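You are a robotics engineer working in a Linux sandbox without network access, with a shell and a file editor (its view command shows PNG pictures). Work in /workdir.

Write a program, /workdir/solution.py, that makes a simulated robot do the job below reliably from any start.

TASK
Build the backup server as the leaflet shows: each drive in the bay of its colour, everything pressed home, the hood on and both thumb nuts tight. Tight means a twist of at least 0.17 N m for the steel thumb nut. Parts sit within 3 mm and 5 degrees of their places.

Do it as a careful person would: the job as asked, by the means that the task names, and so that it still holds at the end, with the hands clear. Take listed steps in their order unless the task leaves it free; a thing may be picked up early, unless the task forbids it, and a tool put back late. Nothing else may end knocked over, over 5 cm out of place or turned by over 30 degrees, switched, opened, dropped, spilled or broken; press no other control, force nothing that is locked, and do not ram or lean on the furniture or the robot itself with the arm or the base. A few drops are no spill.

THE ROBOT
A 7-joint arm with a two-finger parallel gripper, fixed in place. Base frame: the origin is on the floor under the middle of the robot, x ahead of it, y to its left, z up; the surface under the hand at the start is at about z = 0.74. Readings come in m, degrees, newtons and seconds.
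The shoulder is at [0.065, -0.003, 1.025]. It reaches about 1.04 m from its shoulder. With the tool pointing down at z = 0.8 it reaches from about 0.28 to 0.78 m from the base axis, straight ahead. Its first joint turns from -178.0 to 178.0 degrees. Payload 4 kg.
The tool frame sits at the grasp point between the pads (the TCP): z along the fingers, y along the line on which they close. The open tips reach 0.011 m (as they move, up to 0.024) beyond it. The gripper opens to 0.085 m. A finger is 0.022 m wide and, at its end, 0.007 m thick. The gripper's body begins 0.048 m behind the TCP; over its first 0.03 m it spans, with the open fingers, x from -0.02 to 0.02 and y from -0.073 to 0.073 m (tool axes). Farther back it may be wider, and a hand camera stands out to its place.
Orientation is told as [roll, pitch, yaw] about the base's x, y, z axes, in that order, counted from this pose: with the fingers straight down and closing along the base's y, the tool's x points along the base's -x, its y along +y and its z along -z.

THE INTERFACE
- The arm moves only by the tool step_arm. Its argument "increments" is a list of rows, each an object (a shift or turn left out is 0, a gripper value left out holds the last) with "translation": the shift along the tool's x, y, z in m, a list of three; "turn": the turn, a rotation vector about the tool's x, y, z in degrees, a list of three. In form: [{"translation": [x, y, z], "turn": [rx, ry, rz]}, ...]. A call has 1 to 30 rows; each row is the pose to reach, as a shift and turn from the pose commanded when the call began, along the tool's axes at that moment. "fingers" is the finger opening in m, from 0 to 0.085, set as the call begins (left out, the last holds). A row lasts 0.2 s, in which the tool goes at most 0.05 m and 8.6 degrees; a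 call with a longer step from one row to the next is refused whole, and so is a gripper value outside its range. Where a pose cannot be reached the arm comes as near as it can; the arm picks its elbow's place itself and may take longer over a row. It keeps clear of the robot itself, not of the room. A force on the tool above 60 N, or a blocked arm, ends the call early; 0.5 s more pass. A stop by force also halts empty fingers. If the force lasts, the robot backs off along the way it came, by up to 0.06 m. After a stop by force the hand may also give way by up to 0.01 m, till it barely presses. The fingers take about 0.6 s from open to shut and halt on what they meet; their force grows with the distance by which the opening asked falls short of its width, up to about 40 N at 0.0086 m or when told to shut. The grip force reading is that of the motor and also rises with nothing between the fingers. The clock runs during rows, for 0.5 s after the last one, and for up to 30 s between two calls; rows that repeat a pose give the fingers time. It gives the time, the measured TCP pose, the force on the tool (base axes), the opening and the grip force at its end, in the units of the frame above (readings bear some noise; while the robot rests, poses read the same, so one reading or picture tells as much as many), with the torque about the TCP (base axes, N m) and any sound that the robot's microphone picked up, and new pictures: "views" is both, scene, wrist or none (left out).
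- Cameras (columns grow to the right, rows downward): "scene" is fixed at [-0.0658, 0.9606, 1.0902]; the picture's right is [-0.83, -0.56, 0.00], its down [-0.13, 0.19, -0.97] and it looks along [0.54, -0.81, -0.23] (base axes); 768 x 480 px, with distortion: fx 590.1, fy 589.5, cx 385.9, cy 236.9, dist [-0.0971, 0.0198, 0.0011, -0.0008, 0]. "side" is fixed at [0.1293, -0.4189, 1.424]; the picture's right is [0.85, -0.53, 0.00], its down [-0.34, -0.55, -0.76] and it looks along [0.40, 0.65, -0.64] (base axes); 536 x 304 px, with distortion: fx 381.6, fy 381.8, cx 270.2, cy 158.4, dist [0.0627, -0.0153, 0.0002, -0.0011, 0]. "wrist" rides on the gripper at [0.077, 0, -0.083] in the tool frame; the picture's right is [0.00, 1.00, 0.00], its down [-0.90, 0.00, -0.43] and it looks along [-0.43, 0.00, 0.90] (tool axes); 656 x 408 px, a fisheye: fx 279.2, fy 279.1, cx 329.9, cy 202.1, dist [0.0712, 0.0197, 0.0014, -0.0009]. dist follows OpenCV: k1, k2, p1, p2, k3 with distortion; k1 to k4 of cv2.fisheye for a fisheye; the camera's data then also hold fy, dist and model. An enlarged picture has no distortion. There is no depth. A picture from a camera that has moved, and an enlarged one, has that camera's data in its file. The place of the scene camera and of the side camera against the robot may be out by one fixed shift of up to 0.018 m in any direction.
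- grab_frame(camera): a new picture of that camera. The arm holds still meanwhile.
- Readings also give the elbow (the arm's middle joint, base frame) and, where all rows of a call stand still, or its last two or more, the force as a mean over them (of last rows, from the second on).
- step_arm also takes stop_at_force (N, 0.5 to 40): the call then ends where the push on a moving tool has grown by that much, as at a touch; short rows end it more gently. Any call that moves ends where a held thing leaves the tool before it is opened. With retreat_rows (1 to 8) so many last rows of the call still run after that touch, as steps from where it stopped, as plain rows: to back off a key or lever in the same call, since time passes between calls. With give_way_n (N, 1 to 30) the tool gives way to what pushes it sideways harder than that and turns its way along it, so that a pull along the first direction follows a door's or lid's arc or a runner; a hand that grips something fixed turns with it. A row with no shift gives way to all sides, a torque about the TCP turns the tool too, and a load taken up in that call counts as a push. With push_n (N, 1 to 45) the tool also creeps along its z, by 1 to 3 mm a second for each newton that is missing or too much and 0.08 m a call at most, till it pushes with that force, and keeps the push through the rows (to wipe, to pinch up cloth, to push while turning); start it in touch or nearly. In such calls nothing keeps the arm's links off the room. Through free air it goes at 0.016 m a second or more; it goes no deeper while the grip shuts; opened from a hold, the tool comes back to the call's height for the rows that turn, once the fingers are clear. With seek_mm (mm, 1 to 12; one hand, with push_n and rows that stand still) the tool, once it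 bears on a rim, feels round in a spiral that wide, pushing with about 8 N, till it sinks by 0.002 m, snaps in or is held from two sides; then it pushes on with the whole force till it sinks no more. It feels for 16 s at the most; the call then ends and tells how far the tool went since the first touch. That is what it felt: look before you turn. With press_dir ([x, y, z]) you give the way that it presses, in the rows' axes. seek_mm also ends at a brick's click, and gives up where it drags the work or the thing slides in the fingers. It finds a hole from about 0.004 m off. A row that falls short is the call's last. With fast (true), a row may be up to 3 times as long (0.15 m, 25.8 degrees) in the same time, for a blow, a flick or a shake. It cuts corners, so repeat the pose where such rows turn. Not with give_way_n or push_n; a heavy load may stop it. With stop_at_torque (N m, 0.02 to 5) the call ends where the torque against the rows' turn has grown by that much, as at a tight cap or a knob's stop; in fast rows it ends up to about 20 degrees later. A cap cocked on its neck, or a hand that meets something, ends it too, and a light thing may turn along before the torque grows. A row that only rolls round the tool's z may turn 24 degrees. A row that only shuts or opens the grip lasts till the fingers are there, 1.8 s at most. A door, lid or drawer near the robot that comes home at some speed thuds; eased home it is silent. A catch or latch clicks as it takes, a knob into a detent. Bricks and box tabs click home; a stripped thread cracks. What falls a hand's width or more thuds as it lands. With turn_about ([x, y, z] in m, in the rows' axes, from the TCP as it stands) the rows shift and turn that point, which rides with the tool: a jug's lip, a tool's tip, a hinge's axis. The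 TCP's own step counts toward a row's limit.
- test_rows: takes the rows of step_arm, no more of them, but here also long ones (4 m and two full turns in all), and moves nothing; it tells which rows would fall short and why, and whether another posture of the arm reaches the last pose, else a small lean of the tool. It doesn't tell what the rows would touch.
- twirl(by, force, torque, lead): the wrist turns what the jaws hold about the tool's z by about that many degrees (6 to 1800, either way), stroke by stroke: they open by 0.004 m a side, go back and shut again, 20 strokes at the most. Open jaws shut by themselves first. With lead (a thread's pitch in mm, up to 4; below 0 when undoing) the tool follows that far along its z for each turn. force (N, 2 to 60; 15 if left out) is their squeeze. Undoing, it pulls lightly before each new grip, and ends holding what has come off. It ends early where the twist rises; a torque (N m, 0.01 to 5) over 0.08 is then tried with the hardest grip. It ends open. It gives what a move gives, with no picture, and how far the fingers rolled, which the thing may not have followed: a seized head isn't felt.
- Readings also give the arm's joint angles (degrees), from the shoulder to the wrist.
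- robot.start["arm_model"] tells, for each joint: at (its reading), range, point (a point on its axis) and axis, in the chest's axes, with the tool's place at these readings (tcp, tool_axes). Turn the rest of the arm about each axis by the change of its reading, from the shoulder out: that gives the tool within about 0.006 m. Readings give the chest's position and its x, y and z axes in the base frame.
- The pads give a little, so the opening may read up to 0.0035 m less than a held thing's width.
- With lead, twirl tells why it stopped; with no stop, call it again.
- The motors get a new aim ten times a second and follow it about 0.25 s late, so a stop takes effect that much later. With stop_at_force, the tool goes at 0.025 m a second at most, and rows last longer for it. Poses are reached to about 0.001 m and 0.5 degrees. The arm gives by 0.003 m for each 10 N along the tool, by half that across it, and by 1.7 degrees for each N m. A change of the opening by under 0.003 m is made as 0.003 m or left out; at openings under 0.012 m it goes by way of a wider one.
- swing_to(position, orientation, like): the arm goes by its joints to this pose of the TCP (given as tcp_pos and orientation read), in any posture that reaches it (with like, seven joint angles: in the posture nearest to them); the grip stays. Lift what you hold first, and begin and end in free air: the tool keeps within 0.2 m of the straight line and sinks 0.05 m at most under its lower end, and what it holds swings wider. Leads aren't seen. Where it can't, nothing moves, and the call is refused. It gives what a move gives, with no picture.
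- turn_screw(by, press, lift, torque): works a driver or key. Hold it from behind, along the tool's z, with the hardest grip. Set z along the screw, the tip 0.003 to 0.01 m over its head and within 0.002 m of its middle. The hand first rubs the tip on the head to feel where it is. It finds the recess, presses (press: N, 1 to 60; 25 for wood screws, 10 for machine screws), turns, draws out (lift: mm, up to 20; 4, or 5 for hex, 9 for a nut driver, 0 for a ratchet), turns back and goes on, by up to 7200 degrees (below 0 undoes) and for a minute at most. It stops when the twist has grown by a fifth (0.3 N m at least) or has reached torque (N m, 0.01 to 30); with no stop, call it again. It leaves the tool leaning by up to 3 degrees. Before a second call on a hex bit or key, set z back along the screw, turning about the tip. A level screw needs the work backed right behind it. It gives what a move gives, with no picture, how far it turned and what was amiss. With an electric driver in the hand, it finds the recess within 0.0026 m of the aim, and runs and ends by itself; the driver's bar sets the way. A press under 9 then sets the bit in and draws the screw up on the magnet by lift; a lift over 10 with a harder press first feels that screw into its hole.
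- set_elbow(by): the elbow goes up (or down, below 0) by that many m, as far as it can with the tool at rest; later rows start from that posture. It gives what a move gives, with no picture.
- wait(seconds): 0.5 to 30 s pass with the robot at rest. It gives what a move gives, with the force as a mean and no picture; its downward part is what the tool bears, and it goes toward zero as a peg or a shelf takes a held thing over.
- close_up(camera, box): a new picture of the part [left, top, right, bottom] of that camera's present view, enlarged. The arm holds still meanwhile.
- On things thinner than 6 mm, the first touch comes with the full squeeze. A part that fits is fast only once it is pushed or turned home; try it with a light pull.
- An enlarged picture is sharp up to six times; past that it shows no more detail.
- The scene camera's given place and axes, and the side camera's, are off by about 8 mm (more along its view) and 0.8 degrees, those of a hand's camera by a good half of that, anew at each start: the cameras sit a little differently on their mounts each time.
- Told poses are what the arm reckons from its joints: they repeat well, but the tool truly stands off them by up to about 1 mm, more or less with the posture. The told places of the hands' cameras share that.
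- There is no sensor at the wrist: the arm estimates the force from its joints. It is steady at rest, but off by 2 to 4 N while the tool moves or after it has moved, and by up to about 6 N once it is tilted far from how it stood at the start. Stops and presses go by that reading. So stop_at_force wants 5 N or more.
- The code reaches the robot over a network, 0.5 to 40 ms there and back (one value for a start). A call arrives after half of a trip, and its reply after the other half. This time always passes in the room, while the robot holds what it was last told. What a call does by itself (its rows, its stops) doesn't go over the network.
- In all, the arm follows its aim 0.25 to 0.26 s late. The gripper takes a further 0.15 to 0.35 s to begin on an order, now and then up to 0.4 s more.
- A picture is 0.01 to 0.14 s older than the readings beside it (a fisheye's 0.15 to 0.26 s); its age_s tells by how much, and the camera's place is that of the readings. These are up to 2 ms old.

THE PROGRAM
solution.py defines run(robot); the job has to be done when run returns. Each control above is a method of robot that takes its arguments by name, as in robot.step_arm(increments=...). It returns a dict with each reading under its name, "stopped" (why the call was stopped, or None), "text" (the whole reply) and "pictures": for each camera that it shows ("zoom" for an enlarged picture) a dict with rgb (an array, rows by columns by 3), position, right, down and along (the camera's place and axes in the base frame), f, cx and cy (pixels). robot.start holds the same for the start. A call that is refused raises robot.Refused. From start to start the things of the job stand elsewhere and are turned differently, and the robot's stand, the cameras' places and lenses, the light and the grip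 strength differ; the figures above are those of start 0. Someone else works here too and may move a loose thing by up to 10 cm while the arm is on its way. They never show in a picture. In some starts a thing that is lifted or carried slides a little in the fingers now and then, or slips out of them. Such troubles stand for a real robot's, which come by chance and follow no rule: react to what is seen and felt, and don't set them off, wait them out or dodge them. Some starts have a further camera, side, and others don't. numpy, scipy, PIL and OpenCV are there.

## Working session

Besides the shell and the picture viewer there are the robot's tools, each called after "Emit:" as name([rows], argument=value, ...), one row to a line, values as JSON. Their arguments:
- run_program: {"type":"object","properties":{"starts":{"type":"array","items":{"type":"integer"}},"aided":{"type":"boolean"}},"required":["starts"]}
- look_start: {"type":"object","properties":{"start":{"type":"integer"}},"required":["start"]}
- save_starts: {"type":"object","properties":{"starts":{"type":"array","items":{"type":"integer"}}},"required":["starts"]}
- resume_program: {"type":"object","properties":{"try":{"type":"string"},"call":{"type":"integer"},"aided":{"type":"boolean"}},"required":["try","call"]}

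Start 0 reads:
clock: 0.0
tcp_pos: [0.2645, 0.3763, 1.0043]
orientation: [0.0, 0.0, 0.0]
contact_force: [0.0, 0.0, 0.0]
torque: [0.0, 0.0, 0.0]
grip_width: 0.0853
gripper_force: 0.0
joint angles: [60.0, 18.6, -1.7, 91.9, 0.6, 69.5, 118.1]
elbow: [0.1318, 0.113, 1.4239]
chest position: [-0.0001, 0.0001, 1.0248]
chest axes: [[1.0, 0.0, 0.0], [0.0, 1.0, 0.0], [0.0, 0.0, 1.0]]
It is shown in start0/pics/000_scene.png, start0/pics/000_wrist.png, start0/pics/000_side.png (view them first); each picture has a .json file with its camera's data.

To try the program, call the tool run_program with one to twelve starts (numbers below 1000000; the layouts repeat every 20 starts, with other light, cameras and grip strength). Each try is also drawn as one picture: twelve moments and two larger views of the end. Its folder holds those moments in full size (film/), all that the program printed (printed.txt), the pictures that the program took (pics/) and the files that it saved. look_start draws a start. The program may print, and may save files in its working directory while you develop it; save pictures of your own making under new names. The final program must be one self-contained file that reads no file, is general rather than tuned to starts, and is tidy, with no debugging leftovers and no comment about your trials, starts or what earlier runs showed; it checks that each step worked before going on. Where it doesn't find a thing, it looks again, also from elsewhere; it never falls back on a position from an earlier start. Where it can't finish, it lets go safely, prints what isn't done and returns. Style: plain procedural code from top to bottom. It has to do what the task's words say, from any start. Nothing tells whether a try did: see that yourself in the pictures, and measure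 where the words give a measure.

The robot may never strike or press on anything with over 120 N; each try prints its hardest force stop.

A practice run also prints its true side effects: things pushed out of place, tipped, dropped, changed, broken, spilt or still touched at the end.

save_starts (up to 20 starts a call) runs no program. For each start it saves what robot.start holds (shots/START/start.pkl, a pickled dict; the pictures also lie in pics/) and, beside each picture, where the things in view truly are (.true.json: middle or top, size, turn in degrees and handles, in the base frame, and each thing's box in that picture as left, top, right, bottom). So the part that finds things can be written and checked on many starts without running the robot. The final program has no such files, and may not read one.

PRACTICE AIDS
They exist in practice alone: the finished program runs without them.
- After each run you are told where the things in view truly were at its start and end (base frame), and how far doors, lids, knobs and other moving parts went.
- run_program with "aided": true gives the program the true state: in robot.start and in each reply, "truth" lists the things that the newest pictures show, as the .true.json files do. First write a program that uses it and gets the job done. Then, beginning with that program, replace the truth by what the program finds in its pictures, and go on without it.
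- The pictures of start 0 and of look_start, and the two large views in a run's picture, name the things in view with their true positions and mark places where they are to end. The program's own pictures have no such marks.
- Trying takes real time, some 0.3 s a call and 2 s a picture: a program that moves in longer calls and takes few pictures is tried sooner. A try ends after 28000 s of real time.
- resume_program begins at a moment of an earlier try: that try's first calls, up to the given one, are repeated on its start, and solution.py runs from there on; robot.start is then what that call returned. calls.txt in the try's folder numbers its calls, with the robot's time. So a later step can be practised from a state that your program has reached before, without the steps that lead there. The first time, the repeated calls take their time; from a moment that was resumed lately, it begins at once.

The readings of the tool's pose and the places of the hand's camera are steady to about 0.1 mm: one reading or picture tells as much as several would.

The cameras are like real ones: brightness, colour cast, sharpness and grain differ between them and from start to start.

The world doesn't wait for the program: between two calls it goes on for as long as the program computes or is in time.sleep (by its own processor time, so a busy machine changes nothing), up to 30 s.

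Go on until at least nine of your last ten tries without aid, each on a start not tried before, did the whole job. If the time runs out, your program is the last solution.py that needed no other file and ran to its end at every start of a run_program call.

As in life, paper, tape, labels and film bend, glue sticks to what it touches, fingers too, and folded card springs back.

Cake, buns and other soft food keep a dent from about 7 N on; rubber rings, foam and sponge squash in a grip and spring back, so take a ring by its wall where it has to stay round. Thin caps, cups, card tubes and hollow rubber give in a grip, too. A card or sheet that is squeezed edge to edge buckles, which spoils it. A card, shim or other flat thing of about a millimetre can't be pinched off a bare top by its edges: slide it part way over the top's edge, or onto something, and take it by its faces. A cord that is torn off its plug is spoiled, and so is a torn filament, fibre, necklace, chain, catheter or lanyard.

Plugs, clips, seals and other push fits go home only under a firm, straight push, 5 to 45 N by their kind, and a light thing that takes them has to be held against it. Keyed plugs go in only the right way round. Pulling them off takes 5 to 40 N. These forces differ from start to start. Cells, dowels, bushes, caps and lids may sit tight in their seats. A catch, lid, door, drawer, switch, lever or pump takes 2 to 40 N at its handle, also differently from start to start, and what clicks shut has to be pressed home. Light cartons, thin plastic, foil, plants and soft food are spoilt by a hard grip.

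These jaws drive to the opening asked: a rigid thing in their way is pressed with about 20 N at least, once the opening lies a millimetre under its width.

```bash
cd /workdir; ls -laR . | head -50; for f in start0/pics/*.json; do echo $f; cat $f; echo; done; nproc; free -g; python3 -c "import cv2, scipy, numpy; print(cv2.__version__, scipy.__version__, numpy.__version__)"
```

```text
.:
total 16
drwxr-xr-x  4 agent agent 4096 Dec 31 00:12 .
drwxr-xr-x 22 root  root  4096 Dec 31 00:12 ..
drwxr-xr-x  2 agent agent 4096 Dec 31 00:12 pics
drwxr-xr-x  3 agent agent 4096 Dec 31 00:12 start0

./pics:
total 8
drwxr-xr-x 2 agent agent 4096 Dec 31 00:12 .
drwxr-xr-x 4 agent agent 4096 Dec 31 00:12 ..

./start0:
total 12
drwxr-xr-x 3 agent agent 4096 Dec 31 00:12 .
drwxr-xr-x 4 agent agent 4096 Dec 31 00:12 ..
drwxr-xr-x 2 agent agent 4096 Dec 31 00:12 pics

./start0/pics:
total 1128
drwxr-xr-x 2 agent agent   4096 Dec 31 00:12 .
drwxr-xr-x 3 agent agent   4096 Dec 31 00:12 ..
-rw-r--r-- 1 agent agent    278 Jan  1  1970 000_scene.json
-rw-r--r-- 1 agent agent 518643 Jan  1  1970 000_scene.png
-rw-r--r-- 1 agent agent    276 Jan  1  1970 000_side.json
-rw-r--r-- 1 agent agent 277765 Jan  1  1970 000_side.png
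-rw-r--r-- 1 agent agent    272 Jan  1  1970 000_wrist.json
-rw-r--r-- 1 agent agent 333439 Jan  1  1970 000_wrist.png
start0/pics/000_scene.json
{"position": [-0.0658, 0.9606, 1.0902], "right": [-0.8292, -0.559, 0.0], "down": [-0.1281, 0.1901, -0.9734], "along": [0.5441, -0.8071, -0.2292], "f": 590.1, "cx": 385.9, "cy": 236.9, "fy": 589.5, "dist": [-0.0971, 0.0198, 0.0011, -0.0008, 0], "model": "radial", "age_s": 0.086}
start0/pics/000_side.json
{"position": [0.1293, -0.4189, 1.424], "right": [0.8511, -0.525, 0.0], "down": [-0.3385, -0.5486, -0.7645], "along": [0.4014, 0.6507, -0.6446], "f": 381.6, "cx": 270.2, "cy": 158.4, "fy": 381.8, "dist": [0.0627, -0.0153, 0.0002, -0.0011, 0], "model": "radial", "age_s": 0.087}
start0/pics/000_wrist.json
{"position": [0.1876, 0.3764, 1.0871], "right": [0.0004, 1.0, -0.0012], "down": [0.9029, 0.0002, 0.4299], "along": [0.4299, -0.0012, -0.9029], "f": 279.2, "cx": 329.9, "cy": 202.1, "fy": 279.1, "dist": [0.0712, 0.0197, 0.0014, -0.0009], "model": "fisheye", "age_s": 0.189}
2
               total        used        free      shared  buff/cache   available
Mem:               3           0           3           0           0           3
Swap:              0           0           0
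4.12.0 1.16.1 2.3.5
```

View /workdir/start0/pics/000_scene.png

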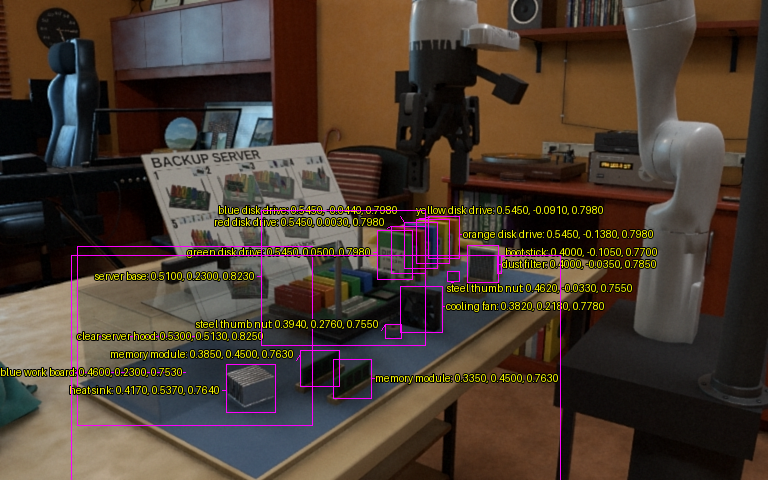

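View /workdir/start0/pics/000_wrist.png

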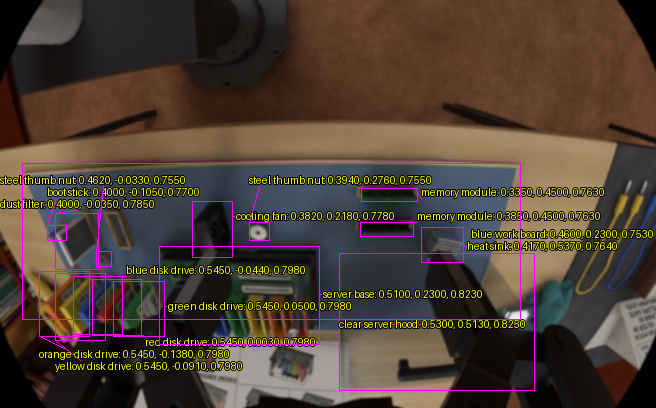

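View /workdir/start0/pics/000_side.png

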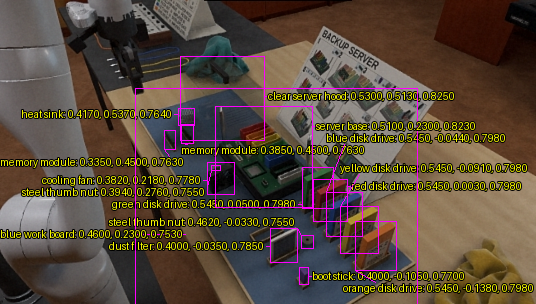

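Emit:
save_starts(starts=[0,1,2,3,4,5,6,7,8,9,10,11,12,13,14,15,16,17,18,19])

```text
shots/0: start.pkl, pics/000_scene.true.json, pics/000_wrist.true.json, pics/000_side.true.json
shots/1: start.pkl, pics/000_scene.true.json, pics/000_wrist.true.json, pics/000_side.true.json
shots/2: start.pkl, pics/000_scene.true.json, pics/000_wrist.true.json, pics/000_side.true.json
shots/3: start.pkl, pics/000_scene.true.json, pics/000_wrist.true.json, pics/000_side.true.json
shots/4: start.pkl, pics/000_scene.true.json, pics/000_wrist.true.json, pics/000_side.true.json
shots/5: start.pkl, pics/000_scene.true.json, pics/000_wrist.true.json, pics/000_side.true.json
shots/6: start.pkl, pics/000_scene.true.json, pics/000_wrist.true.json, pics/000_side.true.json
shots/7: start.pkl, pics/000_scene.true.json, pics/000_wrist.true.json, pics/000_side.true.json
shots/8: start.pkl, pics/000_scene.true.json, pics/000_wrist.true.json, pics/000_side.true.json
shots/9: start.pkl, pics/000_scene.true.json, pics/000_wrist.true.json, pics/000_side.true.json
shots/10: start.pkl, pics/000_scene.true.json, pics/000_wrist.true.json, pics/000_side.true.json
shots/11: start.pkl, pics/000_scene.true.json, pics/000_wrist.true.json, pics/000_side.true.json
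shots/12: start.pkl, pics/000_scene.true.json, pics/000_wrist.true.json, pics/000_side.true.json
shots/13: start.pkl, pics/000_scene.true.json, pics/000_wrist.true.json, pics/000_side.true.json
shots/14: start.pkl, pics/000_scene.true.json, pics/000_wrist.true.json, pics/000_side.true.json
shots/15: start.pkl, pics/000_scene.true.json, pics/000_wrist.true.json, pics/000_side.true.json
shots/16: start.pkl, pics/000_scene.true.json, pics/000_wrist.true.json, pics/000_side.true.json
shots/17: start.pkl, pics/000_scene.true.json, pics/000_wrist.true.json, pics/000_side.true.json
shots/18: start.pkl, pics/000_scene.true.json, pics/000_wrist.true.json, pics/000_side.true.json
shots/19: start.pkl, pics/000_scene.true.json, pics/000_wrist.true.json, pics/000_side.true.json
```

```bash
cd /workdir; ls shots shots/0 shots/0/*; cat shots/0/pics/*scene*.true.json
```

```text
shots/0/start.pkl

shots:
0
1
10
11
12
13
14
15
16
17
18
19
2
3
4
5
6
7
8
9

shots/0:
pics
start.pkl

shots/0/pics:
000_scene.json
000_scene.png
000_scene.true.json
000_side.json
000_side.png
000_side.true.json
000_wrist.json
000_wrist.png
000_wrist.true.json
{"time_s": 0.0, "things": [{"name": "cooling fan", "centre": [0.382, 0.218, 0.778], "size": [0.02, 0.06, 0.06], "yaw": -86.0, "tilt": 0, "foot_top_z": [0.748, 0.808], "box": [400, 286, 442, 332]}, {"name": "dust filter", "centre": [0.4, -0.035, 0.785], "size": [0.006, 0.06, 0.075], "yaw": -90.0, "tilt": 0, "foot_top_z": [0.748, 0.823], "box": [467, 245, 498, 282]}, {"name": "clear server hood", "centre": [0.53, 0.513, 0.825], "size": [0.244, 0.154, 0.154], "yaw": -90.0, "tilt": 0, "foot_top_z": [0.748, 0.902], "box": [76, 246, 312, 425]}, {"name": "memory module", "centre": [0.385, 0.45, 0.763], "size": [0.068, 0.004, 0.03], "yaw": -90.0, "tilt": 0, "foot_top_z":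 [0.748, 0.778], "box": [300, 350, 339, 386]}, {"name": "memory module", "centre": [0.335, 0.45, 0.763], "size": [0.068, 0.004, 0.03], "yaw": -90.0, "tilt": 0, "foot_top_z": [0.748, 0.778], "box": [333, 359, 371, 398]}, {"name": "heat sink", "centre": [0.417, 0.537, 0.764], "size": [0.04, 0.04, 0.032], "yaw": -14.0, "tilt": 0, "foot_top_z": [0.748, 0.78], "box": [226, 364, 275, 412]}, {"name": "boot stick", "centre": [0.4, -0.105, 0.77], "size": [0.018, 0.009, 0.044], "yaw": -90.0, "tilt": 0, "foot_top_z": [0.748, 0.792], "box": [497, 255, 501, 273]}, {"name": "red disk drive", "centre": [0.545, 0.003, 0.798], "size": [0.015, 0.07, 0.1], "yaw": -90.0, "tilt": 0, "foot_top_z": [0.748, 0.848], "box": [391, 226, 425, 273]}, {"name": "orange disk drive", "centre": [0.545, -0.138, 0.798], "size": [0.015, 0.07, 0.1], "yaw": -90.0, "tilt": 0, "foot_top_z": [0.748, 0.848], "box": [428, 216, 459, 258]}, {"name": "yellow disk drive", "centre": [0.545, -0.091, 0.798], "size": [0.015, 0.07, 0.1], "yaw": -90.0, "tilt": 0, "foot_top_z": [0.748, 0.848], "box": [416, 219, 449, 263]}, {"name": "green disk drive", "centre": [0.545, 0.05, 0.798], "size": [0.015, 0.07, 0.1], "yaw": -90.0, "tilt": 0, "foot_top_z": [0.748, 0.848], "box": [377, 230, 412, 279]}, {"name": "blue disk drive", "centre": [0.545, -0.044, 0.798], "size": [0.015, 0.07, 0.1], "yaw": -90.0, "tilt": 0, "foot_top_z": [0.748, 0.848], "box": [404, 222, 437, 268]}, {"name": "steel thumb nut", "centre": [0.394, 0.276, 0.755], "size": [0.024, 0.024, 0.015], "yaw": -66.0, "tilt": 0, "foot_top_z": [0.748, 0.763], "box": [385, 324, 401, 338]}, {"name": "steel thumb nut", "centre": [0.462, -0.033, 0.755], "size": [0.024, 0.024, 0.015], "yaw": -135.0, "tilt": 0, "foot_top_z": [0.748, 0.763], "box": [447, 271, 459, 281]}, {"name": "blue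 work board", "centre": [0.46, 0.23, 0.753], "size": [0.83, 0.33, 0.026], "yaw": -90.0, "tilt": 0, "foot_top_z": [0.74, 0.766], "box": [71, 255, 560, 488]}, {"name": "server base", "centre": [0.51, 0.23, 0.823], "size": [0.252, 0.162, 0.15], "yaw": -90.0, "tilt": 0, "foot_top_z": [0.748, 0.898], "box": [261, 210, 425, 345]}]}
```

```bash
cd /workdir; cat > tab.py <<'E'
import json,glob,pickle
for s in range(20):
    d=pickle.load(open(f'shots/{s}/start.pkl','rb'))
    T={}
    print('== start',s,d['tcp_pos'],d['orientation'],list(d['pictures'].keys()))
    seen=set()
    for f in sorted(glob.glob(f'shots/{s}/pics/*.true.json')):
        for t in json.load(open(f))['things']:
            k=(t['name'],tuple(t['centre']))
            if k in seen: continue
            seen.add(k)
            print('  ',t['name'],t['centre'],t['yaw'],t['size'] if s<3 or 'base' in t['name'] else '', {k:v for k,v in t.items() if k not in('name','centre','yaw','size','box','tilt','foot_top_z')} or '')
E
python3 tab.py | head -150; python3 -c "
import pickle
d=pickle.load(open('shots/0/start.pkl','rb'))
for k,v in d.items():
    if k!='pictures': print(k,v)
print({k:{a:(b if a!='rgb' else b.shape) for a,b in v.items()} for k,v in d['pictures'].items()})
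"
```

```text
== start 0 [0.2645, 0.3763, 1.0043] [0.0, 0.0, 0.0] ['scene', 'wrist', 'side']
   cooling fan [0.382, 0.218, 0.778] -86.0 [0.02, 0.06, 0.06] 
   dust filter [0.4, -0.035, 0.785] -90.0 [0.006, 0.06, 0.075] 
   clear server hood [0.53, 0.513, 0.825] -90.0 [0.244, 0.154, 0.154] 
   memory module [0.385, 0.45, 0.763] -90.0 [0.068, 0.004, 0.03] 
   memory module [0.335, 0.45, 0.763] -90.0 [0.068, 0.004, 0.03] 
   heat sink [0.417, 0.537, 0.764] -14.0 [0.04, 0.04, 0.032] 
   boot stick [0.4, -0.105, 0.77] -90.0 [0.018, 0.009, 0.044] 
   red disk drive [0.545, 0.003, 0.798] -90.0 [0.015, 0.07, 0.1] 
   orange disk drive [0.545, -0.138, 0.798] -90.0 [0.015, 0.07, 0.1] 
   yellow disk drive [0.545, -0.091, 0.798] -90.0 [0.015, 0.07, 0.1] 
   green disk drive [0.545, 0.05, 0.798] -90.0 [0.015, 0.07, 0.1] 
   blue disk drive [0.545, -0.044, 0.798] -90.0 [0.015, 0.07, 0.1] 
   steel thumb nut [0.394, 0.276, 0.755] -66.0 [0.024, 0.024, 0.015] 
   steel thumb nut [0.462, -0.033, 0.755] -135.0 [0.024, 0.024, 0.015] 
   blue work board [0.46, 0.23, 0.753] -90.0 [0.83, 0.33, 0.026] 
   server base [0.51, 0.23, 0.823] -90.0 [0.252, 0.162, 0.15] 
== start 1 [0.4557, -0.0638, 1.0621] [0.0, 0.0, 0.0] ['scene', 'wrist', 'side']
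   cooling fan [0.564, -0.086, 0.778] -34.0 [0.02, 0.06, 0.06] 
   dust filter [0.5, -0.135, 0.785] -90.0 [0.006, 0.06, 0.075] 
   clear server hood [0.63, 0.413, 0.825] -90.0 [0.244, 0.154, 0.154] 
   memory module [0.485, 0.35, 0.763] -90.0 [0.068, 0.004, 0.03] 
   memory module [0.435, 0.35, 0.763] -90.0 [0.068, 0.004, 0.03] 
   heat sink [0.506, 0.464, 0.764] -64.0 [0.04, 0.04, 0.032] 
   boot stick [0.5, -0.205, 0.77] -90.0 [0.018, 0.009, 0.044] 
   red disk drive [0.645, -0.097, 0.798] -90.0 [0.015, 0.07, 0.1] 
   orange disk drive [0.645, -0.238, 0.798] -90.0 [0.015, 0.07, 0.1] 
   yellow disk drive [0.645, -0.191, 0.798] -90.0 [0.015, 0.07, 0.1] 
   green disk drive [0.645, -0.05, 0.798] -90.0 [0.015, 0.07, 0.1] 
   blue disk drive [0.645, -0.144, 0.798] -90.0 [0.015, 0.07, 0.1] 
   steel thumb nut [0.384, 0.11, 0.749] -41.0 [0.024, 0.024, 0.015] 
   steel thumb nut [0.442, 0.035, 0.755] 100.0 [0.024, 0.024, 0.015] 
   blue work board [0.56, 0.13, 0.753] -90.0 [0.83, 0.33, 0.026] 
   server base [0.61, 0.13, 0.823] -90.0 [0.252, 0.162, 0.15] 
== start 2 [0.4353, -0.1467, 1.0612] [0.0, 0.0, -0.1] ['scene', 'wrist', 'side']
   cooling fan [0.399, 0.132, 0.778] 4.0 [0.02, 0.06, 0.06] 
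   dust filter [0.45, 0.015, 0.785] -90.0 [0.006, 0.06, 0.075] 
   clear server hood [0.58, 0.563, 0.825] -90.0 [0.244, 0.154, 0.154] 
   memory module [0.435, 0.5, 0.763] -90.0 [0.068, 0.004, 0.03] 
   memory module [0.385, 0.5, 0.763] -90.0 [0.068, 0.004, 0.03] 
   heat sink [0.42, 0.61, 0.764] -90.0 [0.04, 0.04, 0.032] 
   boot stick [0.45, -0.055, 0.77] -90.0 [0.018, 0.009, 0.044] 
   red disk drive [0.595, 0.053, 0.798] -90.0 [0.015, 0.07, 0.1] 
   orange disk drive [0.595, -0.088, 0.798] -90.0 [0.015, 0.07, 0.1] 
   yellow disk drive [0.595, -0.041, 0.798] -90.0 [0.015, 0.07, 0.1] 
   green disk drive [0.595, 0.1, 0.798] -90.0 [0.015, 0.07, 0.1] 
   blue disk drive [0.595, 0.006, 0.798] -90.0 [0.015, 0.07, 0.1] 
   steel thumb nut [0.347, 0.368, 0.755] 28.0 [0.024, 0.024, 0.015] 
   steel thumb nut [0.515, 0.052, 0.755] 37.0 [0.024, 0.024, 0.015] 
stopped None
text clock: 0.0
tcp_pos: [0.2645, 0.3763, 1.0043]
orientation: [0.0, 0.0, 0.0]
contact_force: [0.0, 0.0, 0.0]
torque: [0.0, 0.0, 0.0]
grip_width: 0.0853
gripper_force: 0.0
joint angles: [60.0, 18.6, -1.7, 91.9, 0.6, 69.5, 118.1]
elbow: [0.1318, 0.113, 1.4239]
chest position: [-0.0001, 0.0001, 1.0248]
chest axes: [[1.0, 0.0, 0.0], [0.0, 1.0, 0.0], [0.0, 0.0, 1.0]]
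clock 0.0
tcp_pos [0.2645, 0.3763, 1.0043]
orientation [0.0, 0.0, 0.0]
contact_force [0.0, 0.0, 0.0]
torque [0.0, 0.0, 0.0]
grip_width 0.0853
gripper_force 0.0
joint angles [60.0, 18.6, -1.7, 91.9, 0.6, 69.5, 118.1]
elbow [0.1318, 0.113, 1.4239]
chest position [-0.0001, 0.0001, 1.0248]
chest axes [[1.0, 0.0, 0.0], [0.0, 1.0, 0.0], [0.0, 0.0, 1.0]]
arm_model {'at': [60.04, 18.59, -1.7, 91.9, 0.57, 69.51, 118.15], 'range': [[-175.0, 175.0], [-126.0, 126.0], [-175.0, 175.0], [2.0, 145.0], [-175.0, 175.0], [-117.0, 117.0], [-175.0, 175.0]], 'point': [[0.06, 0.0, -0.1284], [0.0647, -0.0027, 0.0], [0.1037, 0.0522, 0.1994], [0.1315, 0.1134, 0.3989], [0.218, 0.2886, 0.326], [0.2647, 0.3761, 0.2889], [0.2645, 0.3763, 0.1215]], 'axis': [[0.0, 0.0, 1.0], [-0.8664, 0.4994, 0.0], [-0.1592, -0.2762, -0.9478], [-0.8801, 0.4747, 0.0095], [-0.4418, -0.826, 0.35], [-0.8818, 0.4717, 0.0001], [0.0, -0.0002, 1.0]], 'slides': [False, False, False, False, False, False, False], 'tcp': [0.2645, 0.3763, -0.0206], 'tool_axes': [[-1.0, -0.0001, 0.0], [-0.0001, 1.0, 0.0002], [0.0, 0.0002, -1.0]]}
{'scene': {'position': array([-0.0658,  0.9606,  1.0902]), 'right': array([-0.8292, -0.559 ,  0.    ]), 'down': array([-0.1281,  0.1901, -0.9734]), 'along': array([ 0.5441, -0.8071, -0.2292]), 'f': 590.1, 'cx': 385.9, 'cy': 236.9, 'fy': 589.5, 'dist': array([-0.0971,  0.0198,  0.0011, -0.0008,  0.    ]), 'model': 'radial', 'age_s': 0.086, 'rgb': (480, 768, 3)}, 'wrist': {'position': array([0.1876, 0.3764, 1.0871]), 'right': array([ 4.0e-04,  1.0e+00, -1.2e-03]), 'down': array([9.029e-01, 2.000e-04, 4.299e-01]), 'along': array([ 0.4299, -0.0012, -0.9029]), 'f': 279.2, 'cx': 329.9, 'cy': 202.1, 'fy': 279.1, 'dist': array([ 0.0712,  0.0197,  0.0014, -0.0009]), 'model': 'fisheye', 'age_s': 0.189, 'rgb': (408, 656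, 3)}, 'side': {'position': array([ 0.1293, -0.4189,  1.424 ]), 'right': array([ 0.8511, -0.525 ,  0.    ]), 'down': array([-0.3385, -0.5486, -0.7645]), 'along': array([ 0.4014,  0.6507, -0.6446]), 'f': 381.6, 'cx': 270.2, 'cy': 158.4, 'fy': 381.8, 'dist': array([ 0.0627, -0.0153,  0.0002, -0.0011,  0.    ]), 'model': 'radial', 'age_s': 0.087, 'rgb': (304, 536, 3)}}Traceback (most recent call last):
  File "/workdir/tab.py", line 12, in <module>
    print('  ',t['name'],t['centre'],t['yaw'],t['size'] if s<3 or 'base' in t['name'] else '', {k:v for k,v in t.items() if k not in('name','centre','yaw','size','box','tilt','foot_top_z')} or '')
                                     ~^^^^^^^
KeyError: 'yaw'
```

View /workdir/shots/0/pics/000_scene.png

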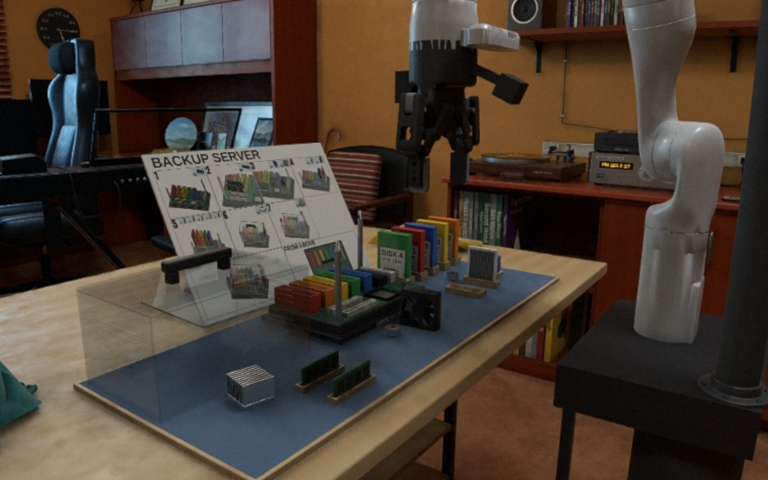

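```bash
cd /workdir; cat > tab.py <<'E'
import json,glob,pickle
import numpy as np
for s in range(20):
    d=pickle.load(open(f'shots/{s}/start.pkl','rb'))
    print('== start',s,d['tcp_pos'],d['orientation'],list(d['pictures'].keys()), np.round(d['pictures']['scene']['position'],2), d['chest position'], d['arm_model']['point'][0])
    seen={}
    for f in sorted(glob.glob(f'shots/{s}/pics/*.true.json')):
        for t in json.load(open(f))['things']:
            k=(t['name'],tuple(t.get('centre',[0])))
            seen[k]=t
    b=[t for t in seen.values() if t['name']=='server base'][0]
    print('  base',b['centre'],b.get('yaw'))
    out=[]
    for t in sorted(seen.values(),key=lambda t:t['name']):
        if 'centre' not in t or 'yaw' not in t: out.append(str(t)); continue
        out.append('%s(%d,%d,%d|%d)'%(t['name'].replace(' disk drive','').replace('steel thumb ','').replace(' module',''),*np.round((np.array(t['centre'])-[*b['centre'][:2],0])*1000),t['yaw']))
    print('   ',' '.join(out))
E
python3 tab.py
```

```text
== start 0 [0.2645, 0.3763, 1.0043] [0.0, 0.0, 0.0] ['scene', 'wrist', 'side'] [-0.07  0.96  1.09] [-0.0001, 0.0001, 1.0248] [0.06, 0.0, -0.1284]
  base [0.51, 0.23, 0.823] -90.0
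    blue(35,-274,798|-90) blue work board(-50,0,753|-90) boot stick(-110,-335,770|-90) clear server hood(20,283,825|-90) cooling fan(-128,-12,778|-86) dust filter(-110,-265,785|-90) green(35,-180,798|-90) heat sink(-93,307,764|-14) memory(-125,220,763|-90) memory(-175,220,763|-90) orange(35,-368,798|-90) red(35,-227,798|-90) server base(0,0,823|-90) nut(-116,46,755|-66) nut(-48,-263,755|-135) yellow(35,-321,798|-90)
== start 1 [0.4557, -0.0638, 1.0621] [0.0, 0.0, 0.0] ['scene', 'wrist', 'side'] [ 0.02 -0.55  1.11] [0.0001, -0.0001, 1.0248] [0.06, 0.0, -0.1284]
  base [0.61, 0.13, 0.823] -90.0
    blue(35,-274,798|-90) blue work board(-50,0,753|-90) boot stick(-110,-335,770|-90) clear server hood(20,283,825|-90) cooling fan(-46,-216,778|-34) dust filter(-110,-265,785|-90) green(35,-180,798|-90) heat sink(-104,334,764|-64) memory(-125,220,763|-90) memory(-175,220,763|-90) orange(35,-368,798|-90) red(35,-227,798|-90) server base(0,0,823|-90) nut(-226,-20,749|-41) nut(-168,-95,755|100) yellow(35,-321,798|-90)
== start 2 [0.4353, -0.1467, 1.0612] [0.0, 0.0, -0.1] ['scene', 'wrist', 'side'] [-0.18 -0.7   1.27] [-0.0001, -0.0001, 1.0248] [0.06, 0.0, -0.1284]Traceback (most recent call last):
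  File "/workdir/tab.py", line 11, in <module>
    b=[t for t in seen.values() if t['name']=='server base'][0]
      ~~~~~~~~~~~~~~~~~~~~~~~~~~~~~~~~~~~~~~~~~~~~~~~~~~~~~~^^^
IndexError: list index out of range
```

```bash
cd /workdir; cat shots/2/pics/*scene.true.json; echo; cat shots/2/pics/*wrist.true.json | tail -c 1500
```

```text
{"time_s": 0.0, "things": [{"name": "cooling fan", "centre": [0.399, 0.132, 0.778], "size": [0.02, 0.06, 0.06], "yaw": 4.0, "tilt": 0, "foot_top_z": [0.748, 0.808], "box": [379, 290, 407, 332]}, {"name": "dust filter", "centre": [0.45, 0.015, 0.785], "size": [0.006, 0.06, 0.075], "yaw": -90.0, "tilt": 0, "foot_top_z": [0.748, 0.823], "box": [440, 301, 469, 342]}, {"name": "clear server hood", "centre": [0.58, 0.563, 0.825], "size": [0.244, 0.154, 0.154], "yaw": -90.0, "tilt": 0, "foot_top_z": [0.748, 0.902], "box": [308, 185, 408, 264]}, {"name": "memory module", "centre": [0.435, 0.5, 0.763], "size": [0.068, 0.004, 0.03], "yaw": -90.0, "tilt": 0, "foot_top_z": [0.748, 0.778], "box": [311, 247, 326, 265]}, {"name": "memory module", "centre": [0.385, 0.5, 0.763], "size": [0.068, 0.004, 0.03], "yaw": -90.0, "tilt": 0, "foot_top_z": [0.748, 0.778], "box": [292, 251, 307, 269]}, {"name": "heat sink", "centre": [0.42, 0.61, 0.764], "size": [0.04, 0.04, 0.032], "yaw": -90.0, "tilt": 0, "foot_top_z": [0.748, 0.78], "box": [282, 236, 304, 255]}, {"name": "boot stick", "centre": [0.45, -0.055, 0.77], "size": [0.018, 0.009, 0.044], "yaw": -90.0, "tilt": 0, "foot_top_z": [0.748, 0.792], "box": [476, 334, 487, 356]}, {"name": "red disk drive", "centre": [0.595, 0.053, 0.798], "size": [0.015, 0.07, 0.1], "yaw": -90.0, "tilt": 0, "foot_top_z": [0.748, 0.848], "box": [483, 264, 517, 314]}, {"name": "orange disk drive", "centre": [0.595, -0.088, 0.798],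 "size": [0.015, 0.07, 0.1], "yaw": -90.0, "tilt": 0, "foot_top_z": [0.748, 0.848], "box": [536, 288, 574, 343]}, {"name": "yellow disk drive", "centre": [0.595, -0.041, 0.798], "size": [0.015, 0.07, 0.1], "yaw": -90.0, "tilt": 0, "foot_top_z": [0.748, 0.848], "box": [517, 279, 554, 333]}, {"name": "green disk drive", "centre": [0.595, 0.1, 0.798], "size": [0.015, 0.07, 0.1], "yaw": -90.0, "tilt": 0, "foot_top_z": [0.748, 0.848], "box": [466, 257, 500, 305]}, {"name": "blue disk drive", "centre": [0.595, 0.006, 0.798], "size": [0.015, 0.07, 0.1], "yaw": -90.0, "tilt": 0, "foot_top_z": [0.748, 0.848], "box": [499, 272, 534, 323]}, {"name": "steel thumb nut", "centre": [0.347, 0.368, 0.755], "size": [0.024, 0.024, 0.015], "yaw": 28.0, "tilt": 0, "foot_top_z": [0.748, 0.763], "box": [305, 281, 316, 291]}, {"name": "steel thumb nut", "centre": [0.515, 0.052, 0.755], "size": [0.024, 0.024, 0.015], "yaw": 37.0, "tilt": 0, "foot_top_z": [0.748, 0.763], "box": [467, 316, 474, 328]}, {"name": "duster", "centre": [0.727, -0.242, 0.756], "corners": [[0.808, -0.293, 0.741], [0.853, -0.163, 0.741], [0.631, -0.213, 0.761], [0.597, -0.29, 0.758]], "top_z": 0.789, "own_corners": [[0.853, -0.163, 0.741], [0.766, -0.223, 0.74], [0.664, -0.309, 0.741], [0.789, -0.279, 0.758]], "lies_open": 0.27, "box": [623, 321, 727, 398]}]}
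ze": [0.015, 0.07, 0.1], "yaw": -90.0, "tilt": 0, "foot_top_z": [0.748, 0.848], "box": [442, 208, 480, 266]}, {"name": "orange disk drive", "centre": [0.595, -0.088, 0.798], "size": [0.015, 0.07, 0.1], "yaw": -90.0, "tilt": 0, "foot_top_z": [0.748, 0.848], "box": [359, 208, 382, 280]}, {"name": "yellow disk drive", "centre": [0.595, -0.041, 0.798], "size": [0.015, 0.07, 0.1], "yaw": -90.0, "tilt": 0, "foot_top_z": [0.748, 0.848], "box": [387, 208, 416, 279]}, {"name": "green disk drive", "centre": [0.595, 0.1, 0.798], "size": [0.015, 0.07, 0.1], "yaw": -90.0, "tilt": 0, "foot_top_z": [0.748, 0.848], "box": [468, 208, 508, 275]}, {"name": "blue disk drive", "centre": [0.595, 0.006, 0.798], "size": [0.015, 0.07, 0.1], "yaw": -90.0, "tilt": 0, "foot_top_z": [0.748, 0.848], "box": [414, 208, 449, 266]}, {"name": "steel thumb nut", "centre": [0.347, 0.368, 0.755], "size": [0.024, 0.024, 0.015], "yaw": 28.0, "tilt": 0, "foot_top_z": [0.748, 0.763], "box": [611, 90, 628, 108]}, {"name": "steel thumb nut", "centre": [0.515, 0.052, 0.755], "size": [0.024, 0.024, 0.015], "yaw": 37.0, "tilt": 0, "foot_top_z": [0.748, 0.763], "box": [447, 174, 464, 190]}, {"name": "duster", "centre": [0.727, -0.242, 0.756], "corners": [[0.808, -0.293, 0.741], [0.853, -0.163, 0.741], [0.631, -0.213, 0.761], [0.597, -0.29, 0.758]], "top_z": 0.789, "own_corners": [[0.853, -0.163, 0.741], [0.766, -0.223, 0.74], [0.664, -0.309, 0.741], [0.789, -0.279, 0.758]], "lies_open": 0.27, "box": [233, 220, 322, 329]}]}
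```

```bash
cd /workdir; cat > tab.py <<'E'
import json,glob,pickle
import numpy as np
for s in range(20):
    d=pickle.load(open(f'shots/{s}/start.pkl','rb'))
    print('== start',s,d['tcp_pos'],d['orientation'],list(d['pictures'].keys()), np.round(d['pictures']['scene']['position'],2), d['chest position'], d['joint angles'])
    seen={}
    for f in sorted(glob.glob(f'shots/{s}/pics/*.true.json')):
        for t in json.load(open(f))['things']:
            k=(t['name'],tuple(t.get('centre',[0])))
            seen[k]=t
    b=[t for t in seen.values() if t['name']=='red disk drive'][0]
    o=np.array([b['centre'][0]-.035,b['centre'][1]+.227,0])
    print('  base',np.round(o,3),b.get('yaw'), b['centre'][2])
    out=[]
    for t in sorted(seen.values(),key=lambda t:t['name']):
        if 'centre' not in t or 'yaw' not in t: out.append(t['name']); continue
        out.append('%s(%d,%d,%d|%d)'%(t['name'].replace(' disk drive','').replace('steel thumb ','').replace(' module',''),*np.round((np.array(t['centre'])-o)*1000),t['yaw']))
    print('   ',' '.join(out))
E
python3 tab.py
```

```text
== start 0 [0.2645, 0.3763, 1.0043] [0.0, 0.0, 0.0] ['scene', 'wrist', 'side'] [-0.07  0.96  1.09] [-0.0001, 0.0001, 1.0248] [60.0, 18.6, -1.7, 91.9, 0.6, 69.5, 118.1]
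  base [0.51 0.23 0.  ] -90.0 0.798
    blue(35,-274,798|-90) blue work board(-50,0,753|-90) boot stick(-110,-335,770|-90) clear server hood(20,283,825|-90) cooling fan(-128,-12,778|-86) dust filter(-110,-265,785|-90) green(35,-180,798|-90) heat sink(-93,307,764|-14) memory(-125,220,763|-90) memory(-175,220,763|-90) orange(35,-368,798|-90) red(35,-227,798|-90) server base(0,0,823|-90) nut(-116,46,755|-66) nut(-48,-263,755|-135) yellow(35,-321,798|-90)
== start 1 [0.4557, -0.0638, 1.0621] [0.0, 0.0, 0.0] ['scene', 'wrist', 'side'] [ 0.02 -0.55  1.11] [0.0001, -0.0001, 1.0248] [118.4, -45.2, 78.7, 90.5, 44.6, 97.6, 143.3]
  base [0.61 0.13 0.  ] -90.0 0.798
    blue(35,-274,798|-90) blue work board(-50,0,753|-90) boot stick(-110,-335,770|-90) clear server hood(20,283,825|-90) cooling fan(-46,-216,778|-34) dust filter(-110,-265,785|-90) green(35,-180,798|-90) heat sink(-104,334,764|-64) memory(-125,220,763|-90) memory(-175,220,763|-90) orange(35,-368,798|-90) red(35,-227,798|-90) server base(0,0,823|-90) nut(-226,-20,749|-41) nut(-168,-95,755|100) yellow(35,-321,798|-90)
== start 2 [0.4353, -0.1467, 1.0612] [0.0, 0.0, -0.1] ['scene', 'wrist', 'side'] [-0.18 -0.7   1.27] [-0.0001, -0.0001, 1.0248] [-2.8, 13.4, 24.1, 89.3, -5.5, 78.6, -152.6]
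  base [0.56 0.28 0.  ] -90.0 0.798
    blue(35,-274,798|-90) boot stick(-110,-335,770|-90) clear server hood(20,283,825|-90) cooling fan(-161,-148,778|4) dust filter(-110,-265,785|-90) duster green(35,-180,798|-90) heat sink(-140,330,764|-90) memory(-125,220,763|-90) memory(-175,220,763|-90) orange(35,-368,798|-90) red(35,-227,798|-90) nut(-213,88,755|28) nut(-45,-228,755|37) yellow(35,-321,798|-90)
== start 3 [0.3955, 0.1593, 1.0525] [-0.1, 0.0, -0.1] ['scene', 'wrist', 'side'] [ 0.16 -0.54  1.15] [-0.0001, -0.0, 1.0248] [-9.8, 13.3, -43.8, 94.1, 9.5, 76.4, 144.5]
  base [0.56 0.23 0.  ] -90.0 0.798
    blue(35,-274,798|-90) blue work board(-50,0,753|-90) boot stick(-110,-335,770|-90) clear server hood(55,316,825|-175) cooling fan(-158,-108,778|36) dust filter(-110,-265,785|-90) green(35,-180,798|-90) heat sink(-133,294,764|-101) memory(-125,220,763|-90) memory(-175,220,763|-90) orange(35,-368,798|-90) red(35,-227,798|-90) server base(0,0,823|-90) nut(-230,135,747|-170) nut(-114,-29,755|-43) yellow(35,-321,798|-90)
== start 4 [0.4522, 0.0825, 1.0643] [0.0, 0.0, 0.0] ['scene', 'wrist', 'side'] [ 0.16 -0.52  1.11] [-0.0, -0.0, 1.0249] [-32.3, 24.3, -65.5, 87.1, 22.2, 82.8, 145.9]
  base [0.56 0.28 0.  ] -90.0 0.798
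    blue(35,-274,798|-90) blue work board(-50,0,753|-90) boot stick(-110,-335,770|-90) clear server hood(20,283,825|-90) cooling fan(-171,-108,778|161) dust filter(-110,-265,785|-90) green(35,-180,798|-90) heat sink(-104,323,764|-101) memory(-125,220,763|-90) memory(-175,220,763|-90) orange(35,-368,798|-90) red(35,-227,798|-90) server base(0,0,823|-90) nut(-228,254,747|-25) nut(-53,-219,755|44) yellow(35,-321,798|-90)
== start 5 [0.3288, 0.3367, 1.109] [0.1, 0.0, 0.0] ['scene', 'wrist', 'side'] [ 0.09 -0.73  1.37] [0.0001, -0.0001, 1.0248] [58.6, 15.9, 10.4, 76.2, -2.9, 88.1, 131.5]
  base [0.56 0.33 0.  ] -90.0 0.798
    blue(35,-274,798|-90) blue work board(-50,0,753|-90) boot stick(-110,-335,770|-90) clear server hood(20,283,825|-90) cooling fan(-55,-162,778|83) dust filter(-110,-265,785|-90) green(35,-180,798|-90) heat sink(-137,120,764|75) memory(-125,220,763|-90) memory(-175,220,763|-90) orange(35,-368,798|-90) red(35,-227,798|-90) server base(0,0,823|-90) nut(-225,-53,749|149) nut(-149,-82,755|38) yellow(35,-321,798|-90)
== start 6 [0.4598, -0.0067, 1.0973] [0.1, 0.0, -0.1] ['scene', 'wrist', 'side'] [-0.01  0.96  1.15] [-0.0001, 0.0, 1.0248] [-47.4, 26.0, -72.7, 82.0, 24.8, 89.7, 156.3]
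  base [0.61 0.23 0.  ] -90.0 0.798
    blue(35,-274,798|-90) blue work board(-50,0,753|-90) boot stick(-110,-335,770|-90) clear server hood(-26,308,825|88) cooling fan(-150,-137,778|164) dust filter(-110,-265,785|-90) green(35,-180,798|-90) heat sink(-140,330,764|-90) memory(-125,220,763|-90) memory(-175,220,763|-90) orange(35,-368,798|-90) red(35,-227,798|-90) server base(0,0,823|-90) nut(-226,-43,749|154) nut(-168,-1,755|-80) yellow(35,-321,798|-90)
== start 7 [0.4554, 0.0646, 1.1019] [0.0, 0.0, 0.1] ['scene', 'wrist', 'side'] [-0.05 -0.4   1.18] [0.0001, 0.0001, 1.0247] [-33.0, 21.6, -62.3, 81.3, 19.1, 88.4, 152.0]
  base [0.51 0.28 0.  ] -90.0 0.798
    blue(35,-274,798|-90) blue work board(-50,0,753|-90) boot stick(-110,-335,770|-90) clear server hood(20,283,825|-90) cooling fan(-171,-183,778|28) dust filter(-110,-265,785|-90) green(35,-180,798|-90) heat sink(-118,304,764|50) memory(-125,220,763|-90) memory(-175,220,763|-90) orange(35,-368,798|-90) red(35,-227,798|-90) server base(0,0,823|-90) nut(-198,-5,755|158) nut(-177,-112,755|-143) yellow(35,-321,798|-90)
== start 8 [0.2115, 0.4082, 1.0438] [0.0, -0.1, -0.1] ['scene', 'wrist', 'side'] [-0.04 -0.78  1.38] [-0.0001, 0.0001, 1.0248] [67.7, 18.0, -2.5, 85.3, 0.9, 76.7, 109.6]
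  base [0.56 0.23 0.  ] -90.0 0.798
    blue(35,-274,798|-90) boot stick(-110,-335,770|-90) clear server hood(20,283,825|-90) cooling fan(-174,-48,778|-154) dust filter(-110,-265,785|-90) green(35,-180,798|-90) heat sink(-119,291,764|12) memory(-125,220,763|-90) memory(-175,220,763|-90) orange(35,-368,798|-90) red(35,-227,798|-90) nut(-202,302,755|-109) nut(-54,-159,755|-42) yellow(35,-321,798|-90)
== start 9 [0.2256, 0.4005, 1.0871] [0.0, 0.0, 0.0] ['scene', 'wrist', 'side'] [ 0.03 -0.4   1.12] [0.0002, 0.0001, 1.025] [65.4, 16.7, -2.7, 79.0, 0.8, 84.3, 111.9]
  base [0.71 0.28 0.  ] -90.0 0.798
    blue(35,-274,798|-90) boot stick(-110,-335,770|-90) clear server hood(30,330,825|-175) cooling fan(-127,-108,778|-163) dust filter(-110,-265,785|-90) green(35,-180,798|-90) heat sink(-140,330,764|-90) memory(-125,220,763|-90) memory(-175,220,763|-90) orange(35,-368,798|-90) red(35,-227,798|-90) nut(-190,12,755|51) nut(-60,-229,755|-36) yellow(35,-321,798|-90)
== start 10 [0.4621, -0.0445, 1.0688] [0.0, -0.1, -0.1] ['scene', 'wrist', 'side'] [ 0.2  -0.65  1.15] [-0.0001, 0.0002, 1.025] [121.0, -42.1, 82.2, 88.9, 41.9, 95.9, 143.9]
  base [0.66 0.13 0.  ] -90.0 0.798
    blue(35,-274,798|-90) blue work board(-50,0,753|-90) boot stick(-110,-335,770|-90) clear server hood(20,283,825|-90) cooling fan(-123,-235,778|-84) dust filter(-110,-265,785|-90) green(35,-180,798|-90) heat sink(-128,139,764|-91) memory(-125,220,763|-90) memory(-175,220,763|-90) orange(35,-368,798|-90) red(35,-227,798|-90) server base(0,0,823|-90) nut(-225,-117,749|-121) nut(-153,-14,755|143) yellow(35,-321,798|-90)
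== start 11 [0.4541, -0.0744, 1.0817] [0.0, 0.0, 0.0] ['scene', 'wrist', 'side'] [ 0.06 -0.89  1.33] [0.0003, -0.0001, 1.0249] [6.1, 12.4, 21.7, 86.4, -4.6, 82.0, -164.2]
  base [0.66 0.13 0.  ] -90.0 0.798
    blue(35,-274,798|-90) blue work board(-50,0,753|-90) boot stick(-110,-335,770|-90) clear server hood(20,283,825|-90) cooling fan(-110,-200,778|-90) dust filter(-110,-265,785|-90) green(35,-180,798|-90) heat sink(-141,297,764|113) memory(-125,220,763|-90) memory(-175,220,763|-90) orange(35,-368,798|-90) red(35,-227,798|-90) server base(0,0,823|-90) nut(-230,78,751|100) nut(-138,-69,755|89) yellow(35,-321,798|-90)
== start 12 [0.375, 0.2663, 1.0781] [0.0, 0.0, 0.0] ['scene', 'wrist', 'side'] [-0.14  1.2   1.31] [-0.0001, -0.0001, 1.0249] [28.6, 14.8, -15.3, 84.0, 3.9, 81.8, 136.0]
  base [0.56 0.18 0.  ] -90.0 0.798
    blue(35,-274,798|-90) blue work board(-50,0,753|-90) boot stick(-110,-335,770|-90) clear server hood(20,283,825|-90) cooling fan(-163,-160,778|175) dust filter(-110,-265,785|-90) green(35,-180,798|-90) heat sink(-125,315,764|48) memory(-125,220,763|-90) memory(-175,220,763|-90) orange(35,-368,798|-90) red(35,-227,798|-90) server base(0,0,823|-90) nut(-225,111,749|2) nut(-118,-79,755|-109) yellow(35,-321,798|-90)
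== start 13 [0.4581, 0.0406, 1.0414] [0.0, 0.0, -0.1] ['scene', 'wrist', 'side'] [ 0.3  -0.57  1.23] [-0.0, 0.0002, 1.0249] [-37.7, 24.7, -63.7, 90.6, 22.4, 78.8, 151.6]
  base [0.56 0.23 0.  ] -90.0 0.798
    blue(35,-274,798|-90) blue work board(-50,0,753|-90) boot stick(-110,-335,770|-90) clear server hood(20,283,825|-90) cooling fan(-150,-24,778|-61) dust filter(-110,-265,785|-90) green(35,-180,798|-90) heat sink(-155,98,764|-135) memory(-125,220,763|-90) memory(-175,220,763|-90) orange(35,-368,798|-90) red(35,-227,798|-90) server base(0,0,823|-90) nut(-225,-11,749|135) nut(-166,-149,755|8) yellow(35,-321,798|-90)
== start 14 [0.4171, 0.3112, 1.0006] [0.0, 0.0, 0.0] ['scene', 'wrist', 'side'] [ 0.08 -0.83  1.2 ] [-0.0002, -0.0001, 1.0248] [35.3, 24.9, -8.5, 83.3, 3.7, 72.0, 135.8]
  base [0.66 0.23 0.  ] -90.0 0.798
    blue(35,-274,798|-90) blue work board(-50,0,753|-90) boot stick(-110,-335,770|-90) clear server hood(20,283,825|-90) cooling fan(-131,-229,778|94) dust filter(-110,-265,785|-90) green(35,-180,798|-90) heat sink(-122,308,764|37) memory(-125,220,763|-90) memory(-175,220,763|-90) orange(35,-368,798|-90) red(35,-227,798|-90) server base(0,0,823|-90) nut(-195,111,755|-151) nut(-169,-92,755|82) yellow(35,-321,798|-90)
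== start 15 [0.3977, -0.2307, 1.109] [0.0, 0.0, -0.1] ['scene', 'wrist', 'side'] [ 0.18 -0.64  1.14] [-0.0, -0.0001, 1.0248] [-11.8, 13.6, 30.3, 80.7, -6.8, 87.5, -138.4]
  base [0.61 0.13 0.  ] -90.0 0.798
    blue(35,-274,798|-90) boot stick(-110,-335,770|-90) clear server hood(20,283,825|-90) cooling fan(-110,-200,778|-90) dust filter(-110,-265,785|-90) green(35,-180,798|-90) heat sink(-99,332,764|45) memory(-125,220,763|-90) memory(-175,220,763|-90) orange(35,-368,798|-90) red(35,-227,798|-90) nut(-208,97,755|38) nut(-135,-123,755|-31) yellow(35,-321,798|-90)
== start 16 [0.2911, 0.3558, 1.0491] [-0.1, 0.0, 0.0] ['scene', 'wrist', 'side'] [-0.08  1.05  1.17] [-0.0, -0.0001, 1.0248] [56.3, 16.3, -0.8, 86.5, 0.3, 77.2, 122.9]
  base [0.51 0.33 0.  ] -90.0 0.798
    blue(35,-274,798|-90) blue work board(-50,0,753|-90) boot stick(-110,-335,770|-90) clear server hood(67,337,825|166) cooling fan(-123,-40,778|42) dust filter(-110,-265,785|-90) green(35,-180,798|-90) heat sink(-156,302,764|-80) memory(-125,220,763|-90) memory(-175,220,763|-90) orange(35,-368,798|-90) red(35,-227,798|-90) server base(0,0,823|-90) nut(-223,45,751|-65) nut(-179,-195,755|-62) yellow(35,-321,798|-90)
== start 17 [0.4468, 0.1093, 1.0317] [0.0, 0.0, 0.0] ['scene', 'wrist', 'side'] [ 0.11 -0.46  1.26] [-0.0001, 0.0, 1.0247] [-27.2, 25.2, -63.0, 91.7, 23.0, 77.3, 141.3]
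  base [0.56 0.28 0.  ] -90.0 0.798
    blue(35,-274,798|-90) blue work board(-50,0,753|-90) boot stick(-110,-335,770|-90) clear server hood(20,283,825|-90) cooling fan(-40,-213,778|171) dust filter(-110,-265,785|-90) green(35,-180,798|-90) heat sink(-139,144,764|137) memory(-125,220,763|-90) memory(-175,220,763|-90) orange(35,-368,798|-90) red(35,-227,798|-90) server base(0,0,823|-90) nut(-225,-6,749|-50) nut(-172,-119,755|-132) yellow(35,-321,798|-90)
== start 18 [0.4822, -0.027, 1.0744] [0.0, -0.1, -0.1] ['scene', 'wrist', 'side'] [ 0.22 -0.85  1.38] [0.0001, -0.0, 1.0248] [127.2, -45.0, 81.6, 84.7, 45.3, 99.5, 140.6]
  base [0.66 0.23 0.  ] -90.0 0.798
    blue(35,-274,798|-90) blue work board(-50,0,753|-90) boot stick(-110,-335,770|-90) clear server hood(20,283,825|-90) cooling fan(-145,-103,778|-123) dust filter(-110,-265,785|-90) green(35,-180,798|-90) heat sink(-123,313,764|-124) memory(-125,220,763|-90) memory(-175,220,763|-90) orange(35,-368,798|-90) red(35,-227,798|-90) server base(0,0,823|-90) nut(-185,-1,755|-138) nut(-125,7,755|176) yellow(35,-321,798|-90)
== start 19 [0.4458, -0.1655, 1.1016] [0.0, 0.0, 0.0] ['scene', 'wrist', 'side'] [0.13 1.06 1.25] [0.0001, 0.0, 1.0249] [-2.3, 15.2, 28.8, 80.0, -7.2, 86.7, -149.3]
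  base [0.61 0.33 0.  ] -90.0 0.798
    blue(35,-274,798|-90) boot stick(-110,-335,770|-90) clear server hood(20,283,825|-90) cooling fan(-147,-91,778|-100) dust filter(-110,-265,785|-90) green(35,-180,798|-90) heat sink(-140,330,764|-90) memory(-125,220,763|-90) memory(-175,220,763|-90) orange(35,-368,798|-90) red(35,-227,798|-90) nut(-115,55,755|-79) nut(-75,-171,755|179) yellow(35,-321,798|-90)
```

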